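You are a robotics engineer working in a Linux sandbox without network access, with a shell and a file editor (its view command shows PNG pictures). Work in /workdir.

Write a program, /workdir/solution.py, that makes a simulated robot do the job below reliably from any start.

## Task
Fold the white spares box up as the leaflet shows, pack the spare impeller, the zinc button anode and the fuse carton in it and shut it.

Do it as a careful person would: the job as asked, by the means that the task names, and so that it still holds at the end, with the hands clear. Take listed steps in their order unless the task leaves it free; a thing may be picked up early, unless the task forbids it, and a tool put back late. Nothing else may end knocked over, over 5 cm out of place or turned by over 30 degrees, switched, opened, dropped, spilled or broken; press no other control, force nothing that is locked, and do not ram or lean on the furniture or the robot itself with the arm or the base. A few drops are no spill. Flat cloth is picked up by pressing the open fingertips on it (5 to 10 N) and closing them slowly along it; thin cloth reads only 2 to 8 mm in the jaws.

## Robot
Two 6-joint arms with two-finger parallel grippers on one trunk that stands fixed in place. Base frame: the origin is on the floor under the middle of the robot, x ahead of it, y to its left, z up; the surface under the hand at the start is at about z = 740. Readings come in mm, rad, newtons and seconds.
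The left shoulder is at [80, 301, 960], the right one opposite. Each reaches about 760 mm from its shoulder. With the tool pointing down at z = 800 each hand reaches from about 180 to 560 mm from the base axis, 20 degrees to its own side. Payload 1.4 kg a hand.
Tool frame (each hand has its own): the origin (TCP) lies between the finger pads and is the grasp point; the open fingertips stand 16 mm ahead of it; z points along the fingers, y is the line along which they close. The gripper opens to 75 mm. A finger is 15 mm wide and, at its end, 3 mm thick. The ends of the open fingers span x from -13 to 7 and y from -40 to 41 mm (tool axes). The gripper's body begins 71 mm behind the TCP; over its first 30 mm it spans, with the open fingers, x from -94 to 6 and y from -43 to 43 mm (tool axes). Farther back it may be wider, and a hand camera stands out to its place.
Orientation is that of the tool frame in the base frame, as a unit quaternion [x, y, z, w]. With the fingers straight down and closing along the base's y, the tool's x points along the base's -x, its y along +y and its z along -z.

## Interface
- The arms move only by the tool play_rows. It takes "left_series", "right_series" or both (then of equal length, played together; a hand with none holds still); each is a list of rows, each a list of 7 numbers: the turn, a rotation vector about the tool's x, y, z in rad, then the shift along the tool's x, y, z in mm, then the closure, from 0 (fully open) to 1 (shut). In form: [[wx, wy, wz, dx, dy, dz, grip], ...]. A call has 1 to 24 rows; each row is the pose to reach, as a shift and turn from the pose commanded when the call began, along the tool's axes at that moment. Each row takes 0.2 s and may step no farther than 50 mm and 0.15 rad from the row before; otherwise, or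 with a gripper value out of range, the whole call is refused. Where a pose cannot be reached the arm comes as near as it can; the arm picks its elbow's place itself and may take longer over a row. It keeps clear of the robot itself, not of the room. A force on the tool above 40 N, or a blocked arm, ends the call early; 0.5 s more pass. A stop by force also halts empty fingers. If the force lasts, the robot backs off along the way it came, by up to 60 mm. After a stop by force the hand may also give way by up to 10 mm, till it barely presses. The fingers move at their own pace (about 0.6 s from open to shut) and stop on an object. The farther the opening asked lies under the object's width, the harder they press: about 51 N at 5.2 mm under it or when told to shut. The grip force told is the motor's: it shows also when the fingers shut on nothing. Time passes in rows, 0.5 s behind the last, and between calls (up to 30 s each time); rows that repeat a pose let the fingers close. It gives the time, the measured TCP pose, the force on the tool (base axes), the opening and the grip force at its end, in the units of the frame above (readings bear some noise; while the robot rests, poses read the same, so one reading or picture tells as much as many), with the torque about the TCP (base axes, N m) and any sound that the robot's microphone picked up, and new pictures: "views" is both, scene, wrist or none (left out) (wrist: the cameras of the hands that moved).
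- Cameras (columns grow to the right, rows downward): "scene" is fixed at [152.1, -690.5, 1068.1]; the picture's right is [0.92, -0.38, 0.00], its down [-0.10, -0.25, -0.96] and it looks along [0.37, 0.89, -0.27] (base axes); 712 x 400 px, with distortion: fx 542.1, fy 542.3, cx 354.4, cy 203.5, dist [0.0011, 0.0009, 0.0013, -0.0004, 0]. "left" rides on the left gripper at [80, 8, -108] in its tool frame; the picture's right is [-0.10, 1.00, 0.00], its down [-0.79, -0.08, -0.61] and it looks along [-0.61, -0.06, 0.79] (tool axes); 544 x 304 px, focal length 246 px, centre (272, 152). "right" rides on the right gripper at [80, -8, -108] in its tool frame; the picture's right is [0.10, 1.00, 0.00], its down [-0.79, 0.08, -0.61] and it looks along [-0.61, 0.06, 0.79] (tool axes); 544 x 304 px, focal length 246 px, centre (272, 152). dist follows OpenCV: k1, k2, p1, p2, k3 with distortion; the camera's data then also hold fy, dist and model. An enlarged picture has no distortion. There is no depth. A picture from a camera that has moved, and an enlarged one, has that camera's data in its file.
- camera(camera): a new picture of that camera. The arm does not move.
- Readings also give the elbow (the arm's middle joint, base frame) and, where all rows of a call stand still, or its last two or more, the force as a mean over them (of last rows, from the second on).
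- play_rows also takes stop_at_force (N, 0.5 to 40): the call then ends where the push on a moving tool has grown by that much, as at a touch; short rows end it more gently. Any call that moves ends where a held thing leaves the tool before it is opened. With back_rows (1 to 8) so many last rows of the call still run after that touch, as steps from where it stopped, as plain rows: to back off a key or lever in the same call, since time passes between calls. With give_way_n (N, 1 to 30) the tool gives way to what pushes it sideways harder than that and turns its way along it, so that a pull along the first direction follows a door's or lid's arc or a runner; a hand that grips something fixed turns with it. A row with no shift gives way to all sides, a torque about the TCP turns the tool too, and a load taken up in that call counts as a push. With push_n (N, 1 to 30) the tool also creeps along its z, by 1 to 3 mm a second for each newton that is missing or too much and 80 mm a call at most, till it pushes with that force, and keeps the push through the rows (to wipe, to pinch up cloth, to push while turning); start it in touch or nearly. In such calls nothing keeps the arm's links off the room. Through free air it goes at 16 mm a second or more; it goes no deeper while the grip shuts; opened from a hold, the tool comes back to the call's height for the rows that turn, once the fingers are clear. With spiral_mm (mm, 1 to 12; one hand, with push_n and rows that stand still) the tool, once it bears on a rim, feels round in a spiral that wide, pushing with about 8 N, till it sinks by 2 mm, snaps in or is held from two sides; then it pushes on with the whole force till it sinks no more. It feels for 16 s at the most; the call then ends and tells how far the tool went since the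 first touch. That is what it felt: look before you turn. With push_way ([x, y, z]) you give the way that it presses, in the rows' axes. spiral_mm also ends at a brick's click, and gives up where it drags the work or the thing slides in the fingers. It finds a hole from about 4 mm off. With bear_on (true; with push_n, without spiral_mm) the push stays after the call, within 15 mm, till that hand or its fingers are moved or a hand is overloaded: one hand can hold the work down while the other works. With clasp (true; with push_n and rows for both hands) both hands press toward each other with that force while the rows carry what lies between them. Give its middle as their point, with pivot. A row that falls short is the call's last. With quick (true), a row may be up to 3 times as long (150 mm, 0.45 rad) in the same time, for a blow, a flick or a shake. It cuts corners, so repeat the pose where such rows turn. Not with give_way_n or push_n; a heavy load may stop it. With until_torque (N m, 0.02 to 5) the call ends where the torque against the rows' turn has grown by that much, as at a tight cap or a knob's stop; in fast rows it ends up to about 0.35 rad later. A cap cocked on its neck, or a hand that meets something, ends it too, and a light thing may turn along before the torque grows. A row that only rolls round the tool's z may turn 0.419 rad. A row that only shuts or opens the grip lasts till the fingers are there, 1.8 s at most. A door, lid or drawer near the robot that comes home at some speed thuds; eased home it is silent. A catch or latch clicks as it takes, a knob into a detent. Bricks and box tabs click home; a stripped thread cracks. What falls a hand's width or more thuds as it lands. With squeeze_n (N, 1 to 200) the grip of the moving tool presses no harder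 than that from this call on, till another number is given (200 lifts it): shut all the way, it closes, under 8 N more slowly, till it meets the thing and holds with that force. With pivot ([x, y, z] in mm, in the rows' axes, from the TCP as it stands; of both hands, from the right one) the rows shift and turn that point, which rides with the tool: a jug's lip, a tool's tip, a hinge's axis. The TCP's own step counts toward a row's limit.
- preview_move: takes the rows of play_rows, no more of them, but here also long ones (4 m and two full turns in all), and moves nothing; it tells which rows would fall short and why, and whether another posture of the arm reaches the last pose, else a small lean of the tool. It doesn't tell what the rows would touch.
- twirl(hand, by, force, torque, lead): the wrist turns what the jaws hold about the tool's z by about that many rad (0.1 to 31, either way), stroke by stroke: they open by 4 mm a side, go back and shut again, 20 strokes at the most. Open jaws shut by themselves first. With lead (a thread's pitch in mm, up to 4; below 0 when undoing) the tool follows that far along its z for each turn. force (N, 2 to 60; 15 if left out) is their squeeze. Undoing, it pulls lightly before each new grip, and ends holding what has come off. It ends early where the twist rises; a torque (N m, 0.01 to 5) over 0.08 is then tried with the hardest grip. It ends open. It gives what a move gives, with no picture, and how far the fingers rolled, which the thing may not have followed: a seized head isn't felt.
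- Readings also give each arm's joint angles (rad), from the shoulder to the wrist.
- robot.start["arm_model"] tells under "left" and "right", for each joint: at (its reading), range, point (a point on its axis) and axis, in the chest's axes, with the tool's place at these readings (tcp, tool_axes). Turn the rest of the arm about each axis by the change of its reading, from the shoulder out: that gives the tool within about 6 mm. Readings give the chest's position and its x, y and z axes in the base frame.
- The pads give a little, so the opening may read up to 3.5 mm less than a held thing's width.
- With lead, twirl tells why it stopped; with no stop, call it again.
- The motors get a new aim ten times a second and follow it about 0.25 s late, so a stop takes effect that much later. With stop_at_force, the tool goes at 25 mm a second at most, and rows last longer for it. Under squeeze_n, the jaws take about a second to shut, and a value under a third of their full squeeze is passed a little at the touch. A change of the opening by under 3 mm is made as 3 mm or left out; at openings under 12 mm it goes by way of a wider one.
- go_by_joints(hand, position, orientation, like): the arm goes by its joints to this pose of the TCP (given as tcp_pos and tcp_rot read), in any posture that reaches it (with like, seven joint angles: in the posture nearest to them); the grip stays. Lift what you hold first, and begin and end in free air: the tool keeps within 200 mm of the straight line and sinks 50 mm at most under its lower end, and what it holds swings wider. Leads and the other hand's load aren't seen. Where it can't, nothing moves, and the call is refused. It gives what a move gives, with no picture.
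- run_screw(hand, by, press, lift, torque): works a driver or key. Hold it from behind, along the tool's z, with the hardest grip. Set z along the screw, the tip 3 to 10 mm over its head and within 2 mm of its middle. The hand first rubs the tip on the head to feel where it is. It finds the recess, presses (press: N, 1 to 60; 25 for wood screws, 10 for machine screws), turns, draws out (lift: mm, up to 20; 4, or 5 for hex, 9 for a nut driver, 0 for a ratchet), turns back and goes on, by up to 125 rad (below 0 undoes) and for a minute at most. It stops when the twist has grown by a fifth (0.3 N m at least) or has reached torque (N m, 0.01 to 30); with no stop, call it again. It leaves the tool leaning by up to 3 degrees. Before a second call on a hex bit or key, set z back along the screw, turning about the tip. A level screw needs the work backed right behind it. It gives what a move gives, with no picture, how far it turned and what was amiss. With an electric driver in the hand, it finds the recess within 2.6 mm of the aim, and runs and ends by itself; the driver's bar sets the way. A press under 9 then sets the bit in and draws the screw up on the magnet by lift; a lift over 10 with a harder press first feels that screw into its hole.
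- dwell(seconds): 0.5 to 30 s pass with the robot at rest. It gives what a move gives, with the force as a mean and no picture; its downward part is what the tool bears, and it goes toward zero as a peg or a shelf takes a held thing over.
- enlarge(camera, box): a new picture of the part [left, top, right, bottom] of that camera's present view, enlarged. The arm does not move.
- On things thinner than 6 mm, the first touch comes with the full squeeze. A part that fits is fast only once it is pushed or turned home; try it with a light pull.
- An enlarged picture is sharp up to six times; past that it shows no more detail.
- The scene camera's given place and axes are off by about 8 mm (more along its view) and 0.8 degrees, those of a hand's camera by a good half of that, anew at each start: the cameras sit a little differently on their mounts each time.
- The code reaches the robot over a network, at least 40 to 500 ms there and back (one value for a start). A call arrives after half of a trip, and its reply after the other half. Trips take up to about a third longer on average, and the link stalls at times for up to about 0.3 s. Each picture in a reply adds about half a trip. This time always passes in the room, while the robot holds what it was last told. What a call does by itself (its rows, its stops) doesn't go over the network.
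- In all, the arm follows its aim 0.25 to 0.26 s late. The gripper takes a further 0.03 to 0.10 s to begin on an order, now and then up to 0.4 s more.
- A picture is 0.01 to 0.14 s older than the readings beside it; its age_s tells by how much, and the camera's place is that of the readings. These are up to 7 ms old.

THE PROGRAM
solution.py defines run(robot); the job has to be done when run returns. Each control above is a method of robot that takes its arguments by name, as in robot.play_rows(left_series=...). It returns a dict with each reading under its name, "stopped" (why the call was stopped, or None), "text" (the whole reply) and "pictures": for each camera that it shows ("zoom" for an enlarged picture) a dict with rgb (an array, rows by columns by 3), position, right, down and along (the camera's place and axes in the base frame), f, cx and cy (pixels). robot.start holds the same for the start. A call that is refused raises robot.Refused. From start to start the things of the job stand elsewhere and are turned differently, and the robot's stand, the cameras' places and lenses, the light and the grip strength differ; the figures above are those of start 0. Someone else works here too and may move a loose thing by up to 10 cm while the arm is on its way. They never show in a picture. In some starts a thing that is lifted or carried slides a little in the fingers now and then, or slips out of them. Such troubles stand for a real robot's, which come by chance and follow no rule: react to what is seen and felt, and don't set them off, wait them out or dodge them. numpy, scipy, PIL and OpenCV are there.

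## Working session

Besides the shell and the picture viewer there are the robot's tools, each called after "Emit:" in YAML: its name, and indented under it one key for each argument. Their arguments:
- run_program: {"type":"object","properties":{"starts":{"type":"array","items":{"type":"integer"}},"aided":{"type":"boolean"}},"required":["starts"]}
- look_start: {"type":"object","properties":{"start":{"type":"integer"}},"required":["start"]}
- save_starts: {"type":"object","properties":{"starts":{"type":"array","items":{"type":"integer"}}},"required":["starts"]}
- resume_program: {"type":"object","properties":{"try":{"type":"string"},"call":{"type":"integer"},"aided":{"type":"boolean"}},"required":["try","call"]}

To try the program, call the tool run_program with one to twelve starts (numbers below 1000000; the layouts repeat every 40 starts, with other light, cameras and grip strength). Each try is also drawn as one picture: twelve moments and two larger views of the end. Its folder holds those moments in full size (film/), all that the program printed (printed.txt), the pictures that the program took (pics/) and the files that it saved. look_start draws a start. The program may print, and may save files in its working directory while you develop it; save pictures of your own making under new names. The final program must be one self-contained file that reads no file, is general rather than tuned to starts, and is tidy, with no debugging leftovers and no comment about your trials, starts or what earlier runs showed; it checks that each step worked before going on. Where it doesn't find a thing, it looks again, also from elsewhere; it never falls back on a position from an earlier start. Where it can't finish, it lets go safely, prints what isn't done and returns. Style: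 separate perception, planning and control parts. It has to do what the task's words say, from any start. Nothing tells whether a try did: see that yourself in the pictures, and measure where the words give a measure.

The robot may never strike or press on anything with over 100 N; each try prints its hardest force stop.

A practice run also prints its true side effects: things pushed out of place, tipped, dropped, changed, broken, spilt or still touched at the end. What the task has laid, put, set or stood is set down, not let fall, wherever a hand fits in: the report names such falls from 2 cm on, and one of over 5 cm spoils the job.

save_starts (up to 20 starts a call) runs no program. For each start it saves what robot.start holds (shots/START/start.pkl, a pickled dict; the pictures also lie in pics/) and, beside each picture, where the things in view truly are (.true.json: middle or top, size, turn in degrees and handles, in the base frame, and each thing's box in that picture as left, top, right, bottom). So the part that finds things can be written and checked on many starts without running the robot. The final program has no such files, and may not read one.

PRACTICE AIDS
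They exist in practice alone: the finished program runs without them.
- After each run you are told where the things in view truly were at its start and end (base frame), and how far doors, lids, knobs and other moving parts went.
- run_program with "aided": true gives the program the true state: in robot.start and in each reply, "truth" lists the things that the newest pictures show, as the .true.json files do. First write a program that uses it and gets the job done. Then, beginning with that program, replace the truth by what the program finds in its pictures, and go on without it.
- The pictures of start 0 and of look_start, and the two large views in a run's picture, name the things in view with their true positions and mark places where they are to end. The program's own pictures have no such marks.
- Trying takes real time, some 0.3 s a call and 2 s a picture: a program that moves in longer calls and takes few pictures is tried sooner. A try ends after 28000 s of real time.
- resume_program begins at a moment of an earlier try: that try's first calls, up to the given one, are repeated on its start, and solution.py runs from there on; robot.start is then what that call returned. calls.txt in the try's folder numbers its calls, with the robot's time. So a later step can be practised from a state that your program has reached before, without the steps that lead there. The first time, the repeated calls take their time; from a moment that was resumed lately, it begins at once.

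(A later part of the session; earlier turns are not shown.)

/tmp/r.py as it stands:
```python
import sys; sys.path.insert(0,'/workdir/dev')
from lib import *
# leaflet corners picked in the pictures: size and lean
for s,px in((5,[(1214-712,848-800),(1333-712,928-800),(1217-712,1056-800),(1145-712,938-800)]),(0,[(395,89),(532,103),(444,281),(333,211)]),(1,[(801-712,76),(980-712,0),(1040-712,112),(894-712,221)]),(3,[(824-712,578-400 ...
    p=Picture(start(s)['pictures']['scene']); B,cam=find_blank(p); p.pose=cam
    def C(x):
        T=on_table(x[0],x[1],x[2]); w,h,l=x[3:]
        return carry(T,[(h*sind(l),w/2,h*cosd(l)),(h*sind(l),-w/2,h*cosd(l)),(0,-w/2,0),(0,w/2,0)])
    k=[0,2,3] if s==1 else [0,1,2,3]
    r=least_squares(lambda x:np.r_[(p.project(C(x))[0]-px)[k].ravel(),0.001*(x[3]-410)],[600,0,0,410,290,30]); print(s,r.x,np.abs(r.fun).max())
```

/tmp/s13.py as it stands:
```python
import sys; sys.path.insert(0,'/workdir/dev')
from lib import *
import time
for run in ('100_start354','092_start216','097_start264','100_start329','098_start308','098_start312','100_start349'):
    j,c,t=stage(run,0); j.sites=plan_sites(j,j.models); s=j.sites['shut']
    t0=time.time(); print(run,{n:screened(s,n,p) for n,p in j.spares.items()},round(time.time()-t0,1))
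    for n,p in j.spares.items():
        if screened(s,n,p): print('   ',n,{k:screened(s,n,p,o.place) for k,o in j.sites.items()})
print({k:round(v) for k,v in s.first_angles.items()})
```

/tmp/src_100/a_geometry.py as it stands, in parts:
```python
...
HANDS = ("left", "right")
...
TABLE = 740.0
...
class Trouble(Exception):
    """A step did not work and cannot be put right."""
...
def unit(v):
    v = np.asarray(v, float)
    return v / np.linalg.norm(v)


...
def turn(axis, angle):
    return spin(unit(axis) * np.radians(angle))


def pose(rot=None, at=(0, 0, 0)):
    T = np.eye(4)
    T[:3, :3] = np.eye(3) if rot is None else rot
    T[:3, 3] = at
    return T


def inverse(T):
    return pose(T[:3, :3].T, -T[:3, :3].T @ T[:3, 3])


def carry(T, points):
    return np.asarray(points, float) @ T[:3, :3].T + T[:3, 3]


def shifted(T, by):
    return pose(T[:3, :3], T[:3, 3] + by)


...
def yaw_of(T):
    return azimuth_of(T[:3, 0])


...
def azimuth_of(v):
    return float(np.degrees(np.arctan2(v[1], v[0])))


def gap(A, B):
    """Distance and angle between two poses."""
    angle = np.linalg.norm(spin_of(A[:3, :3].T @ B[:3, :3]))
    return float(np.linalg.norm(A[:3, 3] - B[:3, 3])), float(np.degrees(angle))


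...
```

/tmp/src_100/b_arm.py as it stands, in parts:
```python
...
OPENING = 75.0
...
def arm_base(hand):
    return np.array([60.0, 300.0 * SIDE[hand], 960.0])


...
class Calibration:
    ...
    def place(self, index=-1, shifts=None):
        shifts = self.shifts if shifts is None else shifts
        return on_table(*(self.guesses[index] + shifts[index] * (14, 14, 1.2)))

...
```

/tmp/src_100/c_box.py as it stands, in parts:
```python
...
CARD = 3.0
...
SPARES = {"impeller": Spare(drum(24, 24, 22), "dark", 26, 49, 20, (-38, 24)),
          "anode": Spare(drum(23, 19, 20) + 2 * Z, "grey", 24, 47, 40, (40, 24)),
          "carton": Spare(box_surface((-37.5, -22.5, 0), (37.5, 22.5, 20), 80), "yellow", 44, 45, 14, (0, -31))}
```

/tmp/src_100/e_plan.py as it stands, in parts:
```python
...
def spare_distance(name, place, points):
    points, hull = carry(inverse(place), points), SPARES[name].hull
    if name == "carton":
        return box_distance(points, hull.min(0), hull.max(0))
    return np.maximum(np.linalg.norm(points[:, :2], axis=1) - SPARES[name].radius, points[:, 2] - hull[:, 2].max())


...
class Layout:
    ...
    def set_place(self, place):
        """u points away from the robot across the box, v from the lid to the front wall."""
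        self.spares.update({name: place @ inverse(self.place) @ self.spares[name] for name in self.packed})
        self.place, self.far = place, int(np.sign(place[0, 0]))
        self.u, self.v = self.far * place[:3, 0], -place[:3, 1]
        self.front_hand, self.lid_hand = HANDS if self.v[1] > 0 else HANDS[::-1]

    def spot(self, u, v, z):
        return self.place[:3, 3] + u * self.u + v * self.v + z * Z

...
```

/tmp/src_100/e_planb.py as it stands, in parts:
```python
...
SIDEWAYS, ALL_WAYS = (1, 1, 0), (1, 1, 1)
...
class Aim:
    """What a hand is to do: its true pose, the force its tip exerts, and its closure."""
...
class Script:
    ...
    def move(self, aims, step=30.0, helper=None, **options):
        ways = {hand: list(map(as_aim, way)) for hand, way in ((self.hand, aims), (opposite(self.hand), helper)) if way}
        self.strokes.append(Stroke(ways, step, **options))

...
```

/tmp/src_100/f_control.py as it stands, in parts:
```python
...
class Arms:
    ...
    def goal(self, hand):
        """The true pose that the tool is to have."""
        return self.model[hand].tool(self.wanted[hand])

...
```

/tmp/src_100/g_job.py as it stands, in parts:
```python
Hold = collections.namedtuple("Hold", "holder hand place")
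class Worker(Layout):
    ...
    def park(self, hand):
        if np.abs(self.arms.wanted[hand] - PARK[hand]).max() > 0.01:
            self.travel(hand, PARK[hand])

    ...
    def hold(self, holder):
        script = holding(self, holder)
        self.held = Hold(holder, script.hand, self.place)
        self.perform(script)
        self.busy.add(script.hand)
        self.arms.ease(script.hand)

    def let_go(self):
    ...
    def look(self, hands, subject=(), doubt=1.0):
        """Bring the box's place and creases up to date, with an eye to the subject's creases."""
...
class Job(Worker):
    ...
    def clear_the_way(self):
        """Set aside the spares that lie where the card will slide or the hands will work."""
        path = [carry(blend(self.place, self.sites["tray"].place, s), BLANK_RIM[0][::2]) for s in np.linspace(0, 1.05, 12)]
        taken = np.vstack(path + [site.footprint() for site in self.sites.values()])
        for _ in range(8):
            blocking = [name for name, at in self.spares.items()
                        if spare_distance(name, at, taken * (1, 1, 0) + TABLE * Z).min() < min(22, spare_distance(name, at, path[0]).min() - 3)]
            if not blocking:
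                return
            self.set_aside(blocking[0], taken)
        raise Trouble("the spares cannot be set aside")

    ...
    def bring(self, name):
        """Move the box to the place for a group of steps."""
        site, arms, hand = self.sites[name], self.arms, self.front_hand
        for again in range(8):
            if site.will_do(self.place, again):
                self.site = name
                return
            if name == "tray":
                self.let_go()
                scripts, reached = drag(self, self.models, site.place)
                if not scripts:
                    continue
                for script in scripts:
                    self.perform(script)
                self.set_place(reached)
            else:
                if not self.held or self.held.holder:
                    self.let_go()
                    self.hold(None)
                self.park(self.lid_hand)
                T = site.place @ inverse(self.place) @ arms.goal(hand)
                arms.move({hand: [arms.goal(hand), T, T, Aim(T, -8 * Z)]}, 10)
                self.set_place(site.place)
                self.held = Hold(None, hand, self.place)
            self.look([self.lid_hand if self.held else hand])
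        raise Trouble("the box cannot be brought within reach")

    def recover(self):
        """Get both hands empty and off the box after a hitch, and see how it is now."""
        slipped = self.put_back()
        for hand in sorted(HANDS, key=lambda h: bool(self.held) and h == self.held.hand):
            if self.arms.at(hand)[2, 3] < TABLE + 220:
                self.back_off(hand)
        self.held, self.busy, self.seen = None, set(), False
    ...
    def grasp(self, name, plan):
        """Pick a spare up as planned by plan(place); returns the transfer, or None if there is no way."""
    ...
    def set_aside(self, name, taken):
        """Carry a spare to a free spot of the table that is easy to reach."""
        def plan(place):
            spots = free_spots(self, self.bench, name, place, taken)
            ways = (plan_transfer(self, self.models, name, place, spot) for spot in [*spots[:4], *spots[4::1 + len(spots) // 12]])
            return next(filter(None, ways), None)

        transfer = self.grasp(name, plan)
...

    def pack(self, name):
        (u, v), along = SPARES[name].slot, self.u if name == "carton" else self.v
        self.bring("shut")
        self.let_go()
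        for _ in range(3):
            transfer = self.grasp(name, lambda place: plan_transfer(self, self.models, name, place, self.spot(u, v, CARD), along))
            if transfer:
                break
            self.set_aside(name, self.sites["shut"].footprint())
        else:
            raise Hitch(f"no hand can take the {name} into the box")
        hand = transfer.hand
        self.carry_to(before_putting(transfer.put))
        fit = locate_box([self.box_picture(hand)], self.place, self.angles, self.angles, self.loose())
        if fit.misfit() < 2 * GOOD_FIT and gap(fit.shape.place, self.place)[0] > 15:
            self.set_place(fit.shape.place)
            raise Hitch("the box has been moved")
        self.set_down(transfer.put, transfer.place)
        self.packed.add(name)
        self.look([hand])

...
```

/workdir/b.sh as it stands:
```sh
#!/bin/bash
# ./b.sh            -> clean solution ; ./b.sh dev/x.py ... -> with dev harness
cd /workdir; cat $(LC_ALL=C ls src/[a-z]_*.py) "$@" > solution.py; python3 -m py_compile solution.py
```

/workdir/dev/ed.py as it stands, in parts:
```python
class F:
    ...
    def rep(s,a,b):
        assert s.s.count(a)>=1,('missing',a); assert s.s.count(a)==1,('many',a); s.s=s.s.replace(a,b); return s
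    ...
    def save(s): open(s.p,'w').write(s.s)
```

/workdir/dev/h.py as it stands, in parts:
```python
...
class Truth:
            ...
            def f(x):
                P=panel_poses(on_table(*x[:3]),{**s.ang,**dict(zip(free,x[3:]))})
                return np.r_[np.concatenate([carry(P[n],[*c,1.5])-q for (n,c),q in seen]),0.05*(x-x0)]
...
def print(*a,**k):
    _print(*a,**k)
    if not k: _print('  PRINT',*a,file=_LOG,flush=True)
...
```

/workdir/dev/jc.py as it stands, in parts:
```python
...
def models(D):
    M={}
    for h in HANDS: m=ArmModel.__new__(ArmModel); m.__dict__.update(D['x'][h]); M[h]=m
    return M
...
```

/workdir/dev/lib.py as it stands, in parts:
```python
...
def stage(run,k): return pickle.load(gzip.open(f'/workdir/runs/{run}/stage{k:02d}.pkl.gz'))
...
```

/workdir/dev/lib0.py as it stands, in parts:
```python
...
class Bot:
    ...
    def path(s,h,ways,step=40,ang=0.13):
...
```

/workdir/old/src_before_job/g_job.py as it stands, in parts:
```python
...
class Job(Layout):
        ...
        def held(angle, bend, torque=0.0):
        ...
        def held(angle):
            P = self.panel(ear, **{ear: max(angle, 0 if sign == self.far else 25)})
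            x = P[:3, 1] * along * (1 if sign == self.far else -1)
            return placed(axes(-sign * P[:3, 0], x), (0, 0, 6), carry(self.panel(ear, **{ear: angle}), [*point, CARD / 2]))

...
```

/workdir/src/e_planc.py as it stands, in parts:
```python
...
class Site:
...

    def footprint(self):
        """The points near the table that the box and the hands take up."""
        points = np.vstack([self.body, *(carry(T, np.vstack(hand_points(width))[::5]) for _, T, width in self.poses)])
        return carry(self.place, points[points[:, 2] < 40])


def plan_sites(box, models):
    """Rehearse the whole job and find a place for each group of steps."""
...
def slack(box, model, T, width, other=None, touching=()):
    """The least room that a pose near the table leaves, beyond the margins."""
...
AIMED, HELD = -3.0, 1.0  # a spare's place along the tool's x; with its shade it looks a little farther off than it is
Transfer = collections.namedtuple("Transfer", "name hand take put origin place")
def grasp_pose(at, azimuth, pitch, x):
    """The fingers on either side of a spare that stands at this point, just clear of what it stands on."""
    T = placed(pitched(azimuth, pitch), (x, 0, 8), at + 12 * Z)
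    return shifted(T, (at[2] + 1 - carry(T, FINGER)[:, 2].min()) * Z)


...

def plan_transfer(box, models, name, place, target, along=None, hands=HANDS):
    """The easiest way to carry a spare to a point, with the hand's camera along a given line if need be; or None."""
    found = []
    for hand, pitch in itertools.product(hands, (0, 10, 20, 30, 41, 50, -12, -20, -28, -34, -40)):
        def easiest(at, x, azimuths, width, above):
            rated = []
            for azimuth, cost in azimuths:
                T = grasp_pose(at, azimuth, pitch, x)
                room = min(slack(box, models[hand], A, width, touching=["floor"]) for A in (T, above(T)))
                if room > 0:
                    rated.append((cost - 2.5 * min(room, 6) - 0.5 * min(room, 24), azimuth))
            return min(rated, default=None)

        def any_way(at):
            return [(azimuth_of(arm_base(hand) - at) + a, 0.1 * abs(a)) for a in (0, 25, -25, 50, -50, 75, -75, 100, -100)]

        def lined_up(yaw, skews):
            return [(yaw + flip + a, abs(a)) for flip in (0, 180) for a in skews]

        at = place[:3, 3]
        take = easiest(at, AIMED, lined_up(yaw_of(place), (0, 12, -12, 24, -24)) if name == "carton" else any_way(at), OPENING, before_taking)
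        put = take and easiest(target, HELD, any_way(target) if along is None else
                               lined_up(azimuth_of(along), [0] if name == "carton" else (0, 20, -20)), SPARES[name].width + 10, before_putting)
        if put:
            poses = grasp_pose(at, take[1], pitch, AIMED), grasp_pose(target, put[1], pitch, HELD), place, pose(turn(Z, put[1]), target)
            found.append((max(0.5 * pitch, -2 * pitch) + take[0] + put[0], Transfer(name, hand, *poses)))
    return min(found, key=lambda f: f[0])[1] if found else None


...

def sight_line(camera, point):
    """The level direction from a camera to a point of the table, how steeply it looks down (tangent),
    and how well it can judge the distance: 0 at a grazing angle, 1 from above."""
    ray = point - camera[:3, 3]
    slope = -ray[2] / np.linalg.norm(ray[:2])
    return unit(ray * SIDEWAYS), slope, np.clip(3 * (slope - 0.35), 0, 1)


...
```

```bash
cd /workdir && python3 - <<'E'
import sys; sys.path.insert(0,'dev')
from ed import F
import re
s=open('src/e_planc.py').read()
a=s.index('def plan_transfer('); b=s.index('def sight_line(')
new='''def easiest_grasp(box, model, at, pitch, x, azimuths, width, above):
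    """Of these (azimuth, cost) for a hand at a spare, the best that has room, as (cost, azimuth); or None."""
    rated = []
    for azimuth, cost in azimuths:
        T = grasp_pose(at, azimuth, pitch, x)
        room = min(slack(box, model, A, width, touching=["floor"]) for A in (T, above(T)))
        if room > 0:
            rated.append((cost - 2.5 * min(room, 6) - 0.5 * min(room, 24), azimuth))
    return min(rated, default=None)


def any_way(hand, at):
    return [(azimuth_of(arm_base(hand) - at) + a, 0.1 * abs(a)) for a in (0, 25, -25, 50, -50, 75, -75, 100, -100)]


def lined_up(yaw, skews):
    return [(yaw + flip + a, abs(a)) for flip in (0, 180) for a in skews]


def ways_to_take(box, models, name, place):
    """Each (hand, pitch, cost, azimuth) with which a spare can be picked up."""
    for hand, pitch in itertools.product(HANDS, (0, 10, 20, 30, 41, 50, -12, -20, -28, -34, -40)):
        azimuths = lined_up(yaw_of(place), (0, 12, -12, 24, -24)) if name == "carton" else any_way(hand, place[:3, 3])
        if take := easiest_grasp(box, models[hand], place[:3, 3], pitch, AIMED, azimuths, OPENING, before_taking):
            yield hand, pitch, *take


def plan_transfer(box, models, name, place, target, along=None):
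    """The easiest way to carry a spare to a point, with the hand's camera along a given line if need be; or None."""
    found = []
    for hand, pitch, cost, azimuth in ways_to_take(box, models, name, place):
        azimuths = any_way(hand, target) if along is None else lined_up(azimuth_of(along), [0] if name == "carton" else (0, 20, -20))
        if put := easiest_grasp(box, models[hand], target, pitch, HELD, azimuths, SPARES[name].width + 10, before_putting):
            poses = grasp_pose(place[:3, 3], azimuth, pitch, AIMED), grasp_pose(target, put[1], pitch, HELD), place, pose(turn(Z, put[1]), target)
            found.append((max(0.5 * pitch, -2 * pitch) + cost + put[0], Transfer(name, hand, *poses)))
    return min(found, key=lambda f: f[0])[1] if found else None


def screened(box, models, name, place, box_place):
    """Whether the box, if it stood open for packing in or near this place, would be what keeps the hands from a spare."""
    def within_reach(at):
        future = copy.copy(box)
        future.angles, future.spares, future.packed = box.sites["shut"].first_angles, {}, set()
        future.set_place(at)
        return any(ways_to_take(future, models, name, place))

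    nearer = unit((place - box_place)[:3, 3] * SIDEWAYS)
    return not within_reach(shifted(box_place, 15 * nearer)) and within_reach(shifted(box_place, -1000 * nearer))


'''
open('src/e_planc.py','w').write(s[:a]+new+s[b:])
F('src/g_job.py').rep('''        """Set aside the spares that lie where the card will slide or the hands will work."""
''','''        """Set aside the spares that lie where the card will slide or the hands will work, or where the open box will screen them."""
''').rep('''            blocking = [name for name, at in self.spares.items()
                        if spare_distance(name, at, taken * (1, 1, 0) + TABLE * Z).min() < min(22, spare_distance(name, at, path[0]).min() - 3)]
''','''            blocking = [name for name, at in self.spares.items()
                        if spare_distance(name, at, taken * (1, 1, 0) + TABLE * Z).min() < min(22, spare_distance(name, at, path[0]).min() - 3)
                        or screened(self, self.models, name, at, self.sites["shut"].place)]
''').rep('''        site, arms, hand = self.sites[name], self.arms, self.front_hand
        for again in range(8):''','''        site = self.sites[name]
        for again in range(8):''').rep('''                self.set_place(reached)
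            else:
                if not self.held or self.held.holder:
                    self.let_go()
                    self.hold(None)
                self.park(self.lid_hand)
                T = site.place @ inverse(self.place) @ arms.goal(hand)
                arms.move({hand: [arms.goal(hand), T, T, Aim(T, -8 * Z)]}, 10)
                self.set_place(site.place)
                self.held = Hold(None, hand, self.place)
            self.look([self.lid_hand if self.held else hand])
        raise Trouble("the box cannot be brought within reach")
''','''                self.set_place(reached)
                self.look([self.front_hand])
            else:
                self.slide_tray(site.place)
        raise Trouble("the box cannot be brought within reach")

    def slide_tray(self, place):
        """Take the locked tray by its front wall and slide it to this place."""
        arms, hand = self.arms, self.front_hand
        if not self.held or self.held.holder:
            self.let_go()
            self.hold(None)
        self.park(self.lid_hand)
        T = place @ inverse(self.place) @ arms.goal(hand)
        arms.move({hand: [arms.goal(hand), T, T, Aim(T, -8 * Z)]}, 10)
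        self.set_place(place)
        self.held = Hold(None, hand, self.place)
        self.look([self.lid_hand])
''').rep('''            return next(filter(None, ways), None)
''','''            return next((way for way in ways if way and not screened(self, self.models, name, way.place, self.sites["shut"].place)), None)
''').rep('''    def pack(self, name):
        (u, v), along = SPARES[name].slot, self.u if name == "carton" else self.v
        self.bring("shut")
        self.let_go()
        for _ in range(3):
            transfer = self.grasp(name, lambda place: plan_transfer(self, self.models, name, place, self.spot(u, v, CARD), along))
            if transfer:
                break
            self.set_aside(name, self.sites["shut"].footprint())
''','''    def uncover(self, name):
        """If the open box keeps the hands from a spare, slide the box to a place where it does not."""
        def screens(place):
            return screened(self, self.models, name, self.spares[name], place)

        if screens(self.place):
            places = sorted((site.place for site in self.sites.values()), key=lambda place: -gap(place, self.spares[name])[0])
            self.slide_tray(next((place for place in places if not screens(place)), places[0]))
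            self.let_go()

    def pack(self, name):
        def plan(place):
            return plan_transfer(self, self.models, name, place, self.spot(*SPARES[name].slot, CARD), self.u if name == "carton" else self.v)

        for _ in range(3):
            self.bring("shut")
            self.let_go()
            transfer = self.grasp(name, plan)
            if transfer:
                break
            self.uncover(name)
            self.set_aside(name, self.sites["shut"].footprint())
''').save()
E
grep -n "plan_transfer\|hands=" dev/*.py | head; grep -n "self.sites" src/*.py | head -30; sed -i 's/screened(s,n,p)/screened(j,j.models,n,p,s.place)/g; s/screened(s,n,p,o.place)/screened(j,j.models,n,p,o.place)/' /tmp/s13.py; python3 /tmp/s13.py; cat dev/h.py | head -150
```

```text
src/g_job.py:195:        self.calibration, self.bench, self.sites, self.site = None, None, {}, None
src/g_job.py:273:        self.sites = plan_sites(self, self.models)
src/g_job.py:277:        path = [carry(blend(self.place, self.sites["tray"].place, s), BLANK_RIM[0][::2]) for s in np.linspace(0, 1.05, 12)]
src/g_job.py:278:        taken = np.vstack(path + [site.footprint() for site in self.sites.values()])
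src/g_job.py:282:                        or screened(self, self.models, name, at, self.sites["shut"].place)]
src/g_job.py:301:        site = self.sites[name]
src/g_job.py:373:        if not self.sites[step.site].allows(holding(self, step.holder)):
src/g_job.py:376:        if not self.sites[step.site].allows(step.plan(self, again)):
src/g_job.py:523:            return next((way for way in ways if way and not screened(self, self.models, name, way.place, self.sites["shut"].place)), None)
src/g_job.py:537:            places = sorted((site.place for site in self.sites.values()), key=lambda place: -gap(place, self.spares[name])[0])
src/g_job.py:552:            self.set_aside(name, self.sites["shut"].footprint())
100_start354 {'carton': True, 'impeller': False, 'anode': False} 0.2
    carton {'tray': False, 'lid': False, 'wing+': False, 'wing-': False, 'flap': True, 'shut': True}
092_start216 {'carton': False, 'impeller': False, 'anode': False} 0.1
097_start264 {'carton': True, 'impeller': False, 'anode': False} 0.2
    carton {'tray': False, 'lid': False, 'wing+': True, 'wing-': True, 'flap': True, 'shut': True}
100_start329 {'carton': True, 'impeller': False, 'anode': False} 0.3
    carton {'tray': False, 'lid': False, 'wing-': False, 'wing+': False, 'flap': False, 'shut': True}
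098_start308 {'carton': False, 'impeller': False, 'anode': False} 0.3
098_start312 {'carton': False, 'impeller': False, 'anode': False} 0.1
100_start349 {'impeller': False, 'carton': False, 'anode': False} 0.5
{'front': 90, 'top': 90, 'inner': 89, 'back': 24, 'lid': 15, 'flap': 74, 'side+': 88, 'front ear+': 88, 'back ear+': 88, 'wing+': 90, 'side-': 88, 'front ear-': 88, 'back ear-': 88, 'wing-': 90}


# ---------------- development harness ----------------
import pickle, os, sys, time, types, traceback, gzip
np.set_printoptions(precision=1, suppress=True, linewidth=220)
MID = None; TRIES = 2; RESUME = None; UNTIL = None; TRUST = False
_LOG = open('log.txt', 'w')
def log(*a): print(*a, file=_LOG, flush=True)
_m = types.ModuleType('sol'); sys.modules['sol'] = _m
def _export():
    for k, v in list(globals().items()):
        if isinstance(v, type) and not v.__module__.startswith(('scipy', 'numpy')): v.__module__ = 'sol'; setattr(_m, k, v)
CENTRES={'':('floor',(0,0)),'right back ear':('back ear+',(123,102.6)),'left back ear':('back ear-',(-123,102.6)),'right lid wing':('wing+',(112.3,204.6)),'left lid wing':('wing-',(-112.3,204.6)),'back wall':('back',(0,103.2)),'right side':('side+',(123.1,0)),'left side':('side-',(-123.1,0)),'lid':('lid',(0,201.3)),'inner wall':('inner',(0,-162.5)),'wall top':('top',(0,-133.1)),'front wall':('front',(0,-103.2)),'lid flap':('flap',(0,294.7)),'right front ear':('front ear+',(123,-102.5)),'left front ear':('front ear-',(-123,-102.5))}
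ITEMS={'spare impeller':'impeller','zinc button anode':'anode','fuse carton':'carton'}
def short(k): return k.replace(' ear','E').replace('front','f').replace('back','b').replace('side','s').replace('wing','w').replace('inner','in')
def _felt(self, hand):
    """The force that the fingertip exerts, from how far the soft joints have given way."""
    give = self.told[hand] - self.trim[hand] - self.joints(hand)
    spring = tip_jacobian(hand, self.joints(hand)).T / STIFFNESS[:, None]
    return np.linalg.lstsq(spring / DRAG[:, None], give / DRAG, rcond=None)[0]

Arms.felt=_felt
class Truth:
    def __init__(s): s.B=None; s.ang=dict.fromkeys(CREASES,0.0); s.W=np.eye(4); s.items={}; s.fresh=set(); s.tilt=0
    def update(s,L):
        T={t['name'].replace('white spares box','').strip():t for t in L}
        for k,n in ITEMS.items():
            if k in T: s.items[n]=(T[k]['centre'],T[k].get('yaw',0),T[k].get('tilt',0))
        if '' in T:
            s.tilt=T[''].get('tilt',0)
            s.B=on_table(*T['']['centre'][:2],T['']['yaw'])
        fresh={CENTRES[k][0] for k,t in T.items() if 'now' in t and k in CENTRES}
        for k,t in T.items():
            if 'now' in t and k in CENTRES: s.ang[CENTRES[k][0]]=t['now']
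        s.fresh|=fresh
        seen=[(CENTRES[k],t['centre']) for k,t in T.items() if k in CENTRES]
        if len(seen)>2 and s.B is not None:
            free=[n for n in('back','lid','side+','side-','front','top') if n not in fresh]
            x0=np.r_[s.B[:2,3],yaw_of(s.B),[s.ang[n] for n in free]]
            def f(x):
                P=panel_poses(on_table(*x[:3]),{**s.ang,**dict(zip(free,x[3:]))})
                return np.r_[np.concatenate([carry(P[n],[*c,1.5])-q for (n,c),q in seen]),0.05*(x-x0)]
            s.B=on_table(*least_squares(f,x0).x[:3])
class Counted:
    def __init__(s,robot,calls=0): s.inner=robot; s.calls=calls; s.start=robot.start; s.Refused=robot.Refused; s.truth=Truth()
    def __getattr__(s,n):
        f=getattr(s.inner,n)
        def g(**k):
            s.calls+=1; r=f(**k)
            if n=='camera' and r.get('truth'): s.truth.update(r['truth'])
            for l in r.get('text','').split('\n'):
                if l and not re.match(r' *(clock|left_|right_|chest|left joints|right joints|stops so far)',l) and n not in('camera','enlarge'): log('   TEXT',s.calls,l.replace('hand out of reach, approached as far as the arm can','OOR').replace('the arm would meet','meets').replace('(the readings are from after the stop); the commanded pose is now the measured one','')[:170])
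            return r
        return g
def pl(T): return f"({T[0,3]:.0f},{T[1,3]:.0f},{yaw_of(T):.1f})"
def angs(a,keys=None): return ' '.join(f"{short(k)}={v:.0f}" for k,v in a.items() if (abs(v)>2.5 if keys is None else k in keys))
def wrap_method(cls,name):
    def deco(f):
        old=getattr(cls,name); setattr(cls,name,lambda self,*a,**k:f(old,self,*a,**k)); return f
    return deco
LOOKS=[]
_locate_box=locate_box
def locate_box(pictures,place,angles,before,loose):
    st=_locate_box(pictures,place,angles,before,loose); LOOKS.append((list(pictures),place,dict(angles),dict(before),st)); return st
@wrap_method(Job,'set_down')
def _sd(old,j,T,place):
    if LOOKS and len(LOOKS[-1][0])==1: f=LOOKS[-1][4]; log('  glance',j.arms.robot.calls,f"mis {f.misfit():.2f}",np.array(gap(f.shape.place,j.place)))
    old(j,T,place)
def slim(p):
    q=copy.copy(p); q.classes=None; return q
@wrap_method(Worker,'look')
def _look(old,j,hands,subject=(),doubt=1.0):
    r=j.arms.robot; t=r.truth; t.fresh=set(); LOOKS.clear(); t0=time.process_time()
    try: old(j,hands,subject,doubt)
    finally:
        if LOOKS:
            pics,place,angles,bef,fit=LOOKS[-1]; st=fit.shape; s=f"  look {r.calls} {hands[0][0]}{len(pics)} {pl(st.place)} mis {fit.misfit():.2f} d{Doubt(st,subject,j.loose(),pics).left().max():.1f} {angs(st.angles,subject)} [{time.process_time()-t0:.0f}s]"
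            if t.B is not None:
                D=inverse(t.W@t.B)@st.place; s+=f" err({D[0,3]:.1f},{D[1,3]:.1f},{yaw_of(D):.1f}) "+' '.join(f"{short(k)}:{st.angles[k]:.0f}/{t.ang[k]:.0f}" for k in CREASES if k in t.fresh and(abs(st.angles[k]-t.ang[k])>3.5 or k in subject))+(f' tilt{t.tilt}' if t.tilt else '')
            log(s)
            with gzip.open(f'look{r.calls:04d}.pkl.gz','wb',compresslevel=1) as f: pickle.dump(dict(pics=[slim(p) for p in pics],pal=j.palettes,place=place,angles=angles,before=bef,state=(st.place,st.angles),B=None if t.B is None else t.W@t.B,ang=dict(t.ang),fresh=set(t.fresh)),f)
    if TRUST and t.B is not None: j.set_place(t.W@t.B); j.angles.update({k:t.ang[k] for k in t.fresh})
@wrap_method(Worker,'see_spares')
def _see(old,j,p,*x):
    f=old(j,p,*x); t=j.arms.robot.truth
    with gzip.open(f'spare{j.arms.robot.calls:04d}.pkl.gz','wb',compresslevel=1) as g: pickle.dump(dict(pic=slim(p),pal=j.palettes,place=j.place,angles=dict(j.angles),packed=set(j.packed),found=f,spares=dict(j.spares),true={n:(carry(t.W,v[0]),v[1],v[2]) for n,v in t.items.items()}),g)
    log('  spares',j.arms.robot.calls,p.camera[0],*[f"{n}{pl(j.spares[n])}"+(f" err{(j.spares[n][:3,3]-carry(t.W,t.items[n][0]))[:2]}" if n in t.items else '') for n in f]); return f
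@wrap_method(Worker,'perform')
def _perform(old,j,script):
    c=j.arms.robot.calls
    try: old(j,script)
    finally: log('  script',getattr(script,'name',''),f"{c}-{j.arms.robot.calls}",f"w{j.arms.width(script.hand):.1f}")
_sinit=Script.__init__
def _named(self,*a,**k): _sinit(self,*a,**k); self.name=sys._getframe(1).f_code.co_name
Script.__init__=_named
_print=print
def print(*a,**k):
    _print(*a,**k)
    if not k: _print('  PRINT',*a,file=_LOG,flush=True)
@wrap_method(Arms,'ease')
def _ease(old,a,h):
    f=np.array(a.reply[h+'_wrist_force']); old(a,h); log('   hold reads',f,'->',np.array(a.reply[h+'_wrist_force']),'push',a.push[h])
@wrap_method(Job,'grasp')
def _grasp(old,j,name,plan):
    tr=old(j,name,plan); log('  grasp',name,j.arms.robot.calls,tr and (tr.hand,pl(tr.take),round(np.degrees(np.arccos(-tr.take[2,2]))),'->',pl(tr.put),round(j.arms.width(tr.hand),1))); return tr
@wrap_method(Job,'calibrate')
def _cal(old,j,hand,count):
    c=j.arms.robot.calls; p=old(j,hand,count); t=j.arms.robot.truth
    if t.B is not None: t.W=j.place@inverse(t.B)
    log('  calibrate',hand,f"{c}-{j.arms.robot.calls}",pl(j.place),'true',t.B is not None and pl(t.B),'misfit',round(j.calibration.solve(1),2),'tips',j.calibration.fingertips.get(hand) is not None); return p
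SENT=[]; PEEK=[]; SPLIT=[0]
def peek(a,tag=''):
    r=a.robot; t=r.truth; t.fresh=set()
    for c in PEEK[0]: r.camera(camera=c)
    log('    peek',r.calls,tag,pl(t.W@t.B),' '.join(f"{short(k)}={t.ang[k]:.1f}" for k in PEEK[1] if k in t.fresh),f'tilt{t.tilt}' if t.tilt else '',*[f"{h[0]}:d{(a.at(h)-a.goal(h))[:3,3].round().astype(int)} r{np.degrees(spin_of((inverse(a.goal(h))@a.at(h))[:3,:3])).round().astype(int)} f{a.felt(h).round().astype(int)} w{a.width(h):.1f} g{a.reply[h+'_gripper_force']:.0f}" for h in PEEK[2]])
@wrap_method(Arms,'move')
def _move(old,a,ways,*x,**k):
    if PEEK and SPLIT[0] and len(ways)==1:
        (h,w),=ways.items()
        for i in range(0,len(w),SPLIT[0]): old(a,{h:w[i:i+SPLIT[0]]},*x,**k); peek(a)
        return
    old(a,ways,*x,**k)
    if PEEK: peek(a)
@wrap_method(Arms,'send')
def _send(old,a,orders,o):
    try: return old(a,orders,o)
    finally: SENT.append((a.robot.calls,{h:(a.at(h),a.goal(h),a.felt(h),a.width(h),a.push[h],np.array(a.reply[h+'_wrist_force'])) for h in HANDS},list(orders)))
def checkpoint(j,k):
    r=j.arms.robot; reply=j.arms.reply; j.arms.robot=None; j.arms.reply={k:v for k,v in reply.items() if k not in('pictures','truth')}
    try:
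        with gzip.open(f'stage{k:02d}.pkl.gz','wb',compresslevel=1) as f: pickle.dump((j,r.calls,r.truth),f)
    finally: j.arms.robot=r; j.arms.reply=reply
def run(robot):
    _export(); first=0
    if RESUME:
        opts=[(f,pickle.load(gzip.open(f))) for f in ['/workdir/runs/%s/stage%02d.pkl.gz'%x for x in RESUME]]
        name,(job,calls,truth)=min(opts,key=lambda o:abs(o[1][0].arms.reply['clock']-robot.start['clock'])+100*np.abs(np.array(o[1][0].arms.reply['left_joint angles'])-robot.start['left_joint angles']).sum())
        log('resumed',name); job.__dict__.setdefault('packed',set()); job.__dict__.setdefault('glimpses',{})
        pass; job.arms.robot=Counted(robot,calls); job.arms.robot.truth=truth; job.arms.reply=robot.start; job.__dict__.setdefault('locked',()); job.arms.__dict__.setdefault('carried',None); first=int(name.split('stage')[1][:2])+1
        for pal in job.palettes.values():
            if not hasattr(pal,'patch'): pal.patch=job.place[:3,3]+[(x,y,0) for x in range(-60,451,12) for y in range(-400,401,12)]
        if isinstance(job.site,tuple): job.site=job.site[0]
        if MID:
            for h in HANDS: job.arms.take_up(h); job.arms.grip[h]=closure(job.arms.width(h)); job.arms.anchor(h)
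            job.held,job.busy,job.seen=None,set(),False; MID(job)
        keep=job.angles; job.angles=dict.fromkeys(CREASES,0.0); job.sites=plan_sites(job,job.models); job.angles=keep
        log('  sites',' | '.join(f"{n} {pl(s.place)}={s.score:.0f}" for n,s in job.sites.items()))
    else: job=Job(Arms(Counted(robot)))
    r=job.arms.robot; what='start'
    try:
```

```bash
cd /workdir && python3 - <<'E'
import sys; sys.path.insert(0,'dev')
from ed import F
F('src/e_planc.py').rep('''    def footprint(self):
        """The points near the table that the box and the hands take up."""''','''    def footprint(self, place):
        """The points near the table that the box, if it lies there, and the hands take up."""''').rep('return carry(self.place, points[points[:, 2] < 40])','return carry(place, points[points[:, 2] < 40])').save()
F('src/g_job.py').rep('[site.footprint() for site in self.sites.values()]','[site.footprint(site.place) for site in self.sites.values()]').rep('''            self.set_aside(name, self.sites["shut"].footprint())
''','''            self.set_aside(name, np.vstack([self.sites["shut"].footprint(at) for at in (self.place, self.sites["shut"].place)]))
''').save()
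E
grep -n "footprint()" dev/*.py src/*.py; cat >> /tmp/s13.py <<'E'
j,c,t=stage('092_start216',0); j.sites=plan_sites(j,j.models); s=j.sites['shut']; print(s.place[:2,3],yaw_of(s.place),j.spares['carton'][:3,3])
f=copy.copy(j); f.angles=s.first_angles; f.spares={}; f.set_place(s.place); print(list(ways_to_take(f,j.models,'carton',j.spares['carton'])))
f.set_place(shifted(s.place,(0,1000,0))); print(list(ways_to_take(f,j.models,'carton',j.spares['carton'])))
E
python3 /tmp/s13.py | tail -3; grep -n "saved 17" runs/100_start354/log.txt; echo "TRIES=4; RESUME=[('100_start354',17)]" > dev/r.py; ./b.sh dev/h.py dev/r.py; ls runs/100_start354 | grep -v "look\|spare"
```

```text
[ 400. -120.] -6.000000000000001 [ 309. -164.  740.]
[]
[('left', 0, np.float64(-10.707187481205182), 6.0), ('left', 10, 21.931001473938018, 174.0), ('left', 20, np.float64(1.5005874315712386), 42.0), ('left', 30, -3.0, 42.0), ('left', 41, -3.0, 42.0), ('left', 50, np.float64(-2.8647534524529163), 42.0), ('left', -12, -3.0, 222.0), ('left', -20, -3.0, 222.0), ('left', -28, -3.0, 222.0), ('left', -34, -3.0, 222.0), ('left', -40, np.float64(-0.24160415602109175), 222.0), ('right', 0, -25.629080518748083, 198.0), ('right', 10, -6.6858974605615895, 210.0), ('right', 20, 13.832666810962223, 222.0), ('right', -12, -27.0, 198.0), ('right', -20, -27.0, 198.0), ('right', -28, -27.0, 198.0), ('right', -34, np.float64(2.8346822098976894), 174.0)]
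118:  saved 17 423
calls.txt
film
film.png
log.txt
pics
printed.txt
sent.pkl
solution.py
stage00.pkl.gz
stage01.pkl.gz
stage02.pkl.gz
stage03.pkl.gz
stage04.pkl.gz
stage05.pkl.gz
stage06.pkl.gz
stage07.pkl.gz
stage08.pkl.gz
stage09.pkl.gz
stage10.pkl.gz
stage11.pkl.gz
stage12.pkl.gz
stage13.pkl.gz
stage14.pkl.gz
stage15.pkl.gz
stage16.pkl.gz
stage17.pkl.gz
```

Emit:
resume_program:
  try: "100_start354"
  call: 423
  aided: true

```text
start 354: the program ran to its end; ended at 1534 s after 132 calls; force stops 0; side effects: none; picture: runs/102_start354/film.png
truly, at the start (base frame, mm): white spares box middle [480.0, 103.0, 741.0], turned 157.0 degrees; spare impeller middle [503.0, 462.0, 751.0], turned -174.0 degrees; white spares box inside top [480.0, 101.0, 743.0], turned 157.0 degrees; zinc button anode middle [541.0, 367.0, 750.0], turned -130.0 degrees; fuse carton middle [597.0, -127.0, 750.0], turned 11.0 degrees; white spares box right lid wing middle [298.0, -43.0, 741.0], turned to 0.0 degrees (shut 90.0, open 0.0); white spares box right back ear middle [327.0, 55.0, 741.0], turned to 0.0 degrees (shut 90.0, open 0.0); white spares box lid middle [403.0, -83.0, 741.0], turned to 0.0 degrees (shut 90.0, open 0.0); white spares box back wall middle [441.0, 7.0, 741.0], turned to -0.0 degrees (shut 90.0, open 0.0); white spares box right side middle [367.0, 150.0, 741.0], turned to 0.0 degrees (shut 90.0, open 0.0); white spares box lid flap middle [367.0, -169.0, 741.0], turned to 0.0 degrees (shut 90.0, open 0.0); white spares box left lid wing middle [505.0, -129.0, 741.0], turned to 0.0 degrees (shut 90.0, open 0.0); white spares box right front ear middle [407.0, 245.0, 741.0], turned to -0.0 degrees (shut 90.0, open 0.0); white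 spares box left back ear middle [554.0, -39.0, 741.0], turned to 0.0 degrees (shut 90.0, open 0.0); white spares box front wall middle [520.0, 198.0, 741.0], turned to -0.0 degrees (shut 90.0, open 0.0); white spares box left side middle [594.0, 55.0, 741.0], turned to 0.0 degrees (shut 90.0, open 0.0)
truly, at the end (base frame, mm): white spares box middle [399.0, 102.0, 741.0], turned -173.0 degrees; white spares box wall top middle [390.0, 175.0, 795.0], turned to 85.8 degrees (shut 90.0, open 0.0)
truly, parts that move: white spares box right lid wing turns from 90 (shut) to 0 (open) degrees: 0 at the start, 0 to 149 on the way, 88.8 at the end; white spares box right back ear turns from 90 (shut) to 0 (open) degrees: 0 at the start, -29.9 to 146.4 on the way, 89.4 at the end; white spares box lid turns from 90 (shut) to 0 (open) degrees: 0 at the start, -0.3 to 91.2 on the way, 91.2 at the end; white spares box back wall turns from 90 (shut) to 0 (open) degrees: -0 at the start, -0.7 to 90.5 on the way, 87.5 at the end; white spares box right side turns from 90 (shut) to 0 (open) degrees: 0 at the start, 0 to 147.3 on the way, 89.3 at the end; white spares box lid flap turns from 90 (shut) to 0 (open) degrees: 0 at the start, -16.7 to 121.9 on the way, 88.3 at the end; white spares box left lid wing turns from 90 (shut) to 0 (open) degrees: 0 at the start, 0 to 149.8 on the way, 89.3 at the end; white spares box right front ear turns from 90 (shut) to 0 (open) degrees: -0 at the start, -31.2 to 145.1 on the way, 89.6 at the end
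ALL DONE 554
```

```bash
cd /workdir && head -40 runs/102_start354/log.txt | cut -c1-200
```

```text
resumed /workdir/runs/100_start354/stage17.pkl.gz
  sites tray (400,20,174.0)=24 | lid (388,-90,171.6)=21 | wing+ (456,160,180.0)=24 | wing- (442,160,168.0)=24 | flap (442,120,-174.0)=24 | shut (400,100,-174.0)=24
STAGE 18 pack the carton call 423 clock 1211 20:30:23
  spares 425 r carton(604,-126,15.0) err[ 1.  -1.6]
  grasp carton 425 None
  script hold_front 425-432 w8.6
   hold reads [0.3 0.9 8. ] -> [0.3 0.9 8. ] push [ 0.  0. -8.]
  look 437 r1 (440,157,167.1) mis 0.80 d0.9  [3s] err(1.7,-0.7,-0.2) 
  spares 440 r carton(604,-126,10.5) err[ 1.  -2.1]
  spares 445 r carton(615,-187,3.7) err[ 0.4 -1.6]
  spares 447 r carton(616,-189,9.0) err[ 1.9 -3.6]
  spares 452 r carton(616,-186,11.2) err[ 1.4 -1.1]
   felt table 454 [-6.1 -0.7 -0.9] [ 1.1  0.4 -4.8]
  grasp carton 456 ('right', '(611,-188,-168.8)', 30, '->', '(497,-201,-167.2)', 44.6)
  glance 462 mis 0.80 [0. 0.]
  script hold_front 464-470 w8.6
   hold reads [ 0.3 -1.9  9.1] -> [ 0.3 -1.9  9.1] push [ 0.  0. -8.]
  look 475 r1 (401,105,-173.3) mis 1.03 d0.9  [3s] err(3.2,-0.5,-0.1) in:90/94
  spares 478 r carton(504,-201,11.2) err[ 0.4 -1.5]
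  spares 483 r carton(505,-200,11.2) err[ 1.4 -0.5]
   felt table 485 [-4.8 -0.3 -1.2] [-0.  -0.1 -3.1]
  grasp carton 487 ('right', '(502,-201,-168.8)', 10, '->', '(404,74,-173.3)', 44.6)
  glance 493 mis 1.10 [8.1 0.1]
  look 497 r1 (405,108,-173.1) mis 0.84 d0.8  [2s] err(-0.8,-3.6,0.0) top:90/86
  saved 18 497
STAGE 19 shut the box call 497 clock 1368 20:31:54
  look 501 r2 (403,104,-172.8) mis 1.03 d0.6 b=26 lid=9 flap=75 [6s] err(1.2,0.8,0.2) top:90/86 b:26/26 lid:9/8 flap:75/72
  script stop_in_front 501-507 w0.0
  script crease_lid 507-519 w0.2
  script straddle_lid 519-524 w75.0
  script leave_stop 524-525 w0.0
  script tuck_flap 525-544 w0.0
  script onto_lid 544-545 w0.0
  look 554 l1 (404,104,-173.5) mis 1.12 d0.9 lid=91 [3s] err(-0.0,0.2,-0.6) top:90/86 lid:91/91 flap:81/88 bE-:86/89
  saved 19 554
  PRINT ALL DONE 554
ALL DONE f=90 top=90 in=90 b=88 lid=91 flap=81 s+=90 fE+=90 bE+=87 w+=89 s-=90 fE-=90 bE-=86 w-=90 TRUE f=90 top=86 in=93 b=88 lid=91 flap=88 s+=89 fE+=90 bE+=89 w+=89 s-=89 fE-=90 bE-=89 w-=89
```

View /workdir/runs/102_start354/film.png

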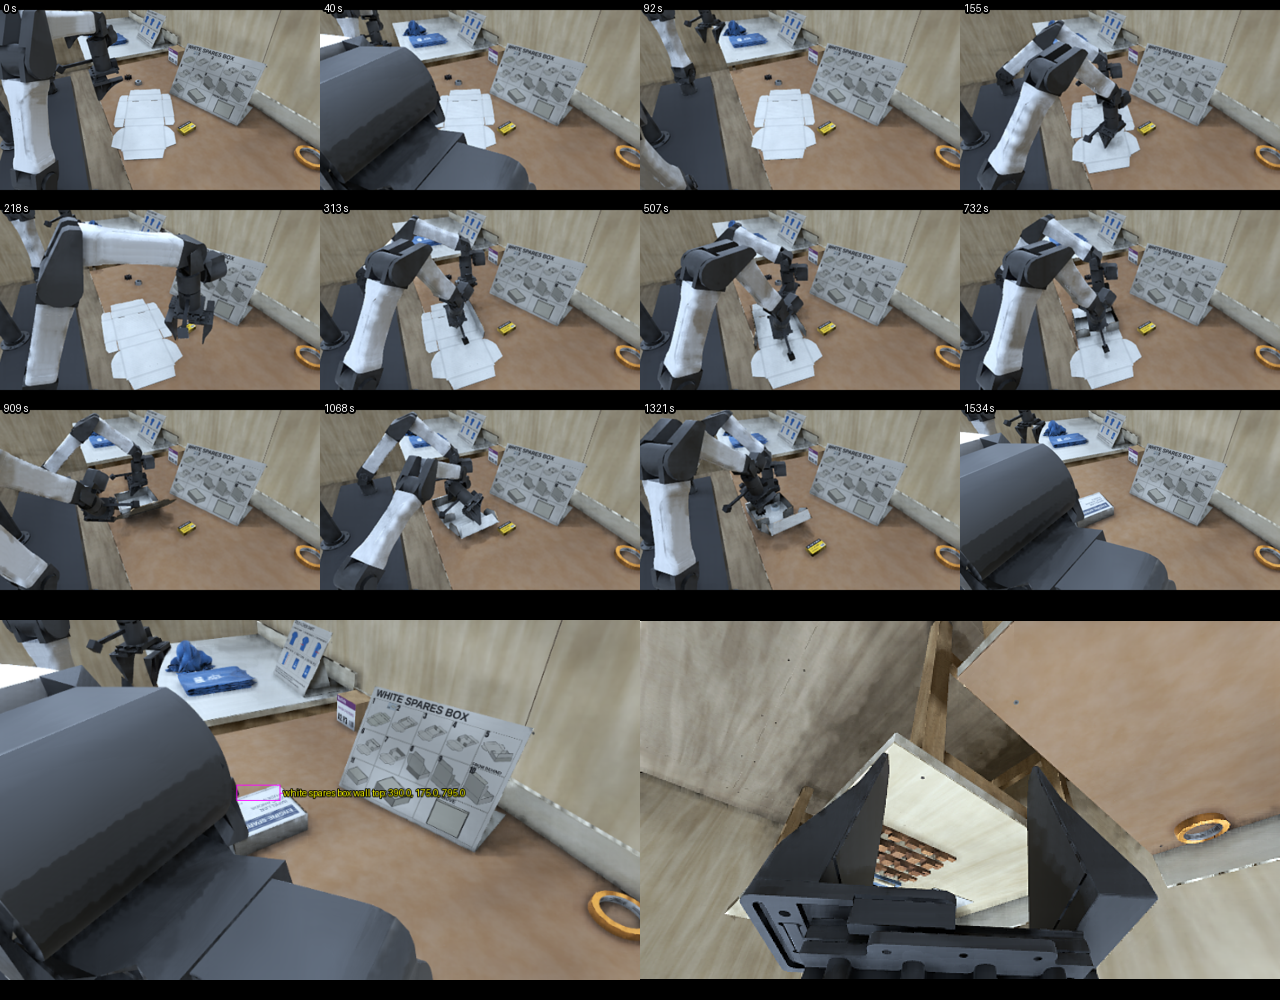

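```bash
cd /workdir && echo "TRIES=4" > dev/r.py && ./b.sh dev/h.py dev/r.py
python3 -m py_compile solution.py && echo ok
```

```text
ok
```

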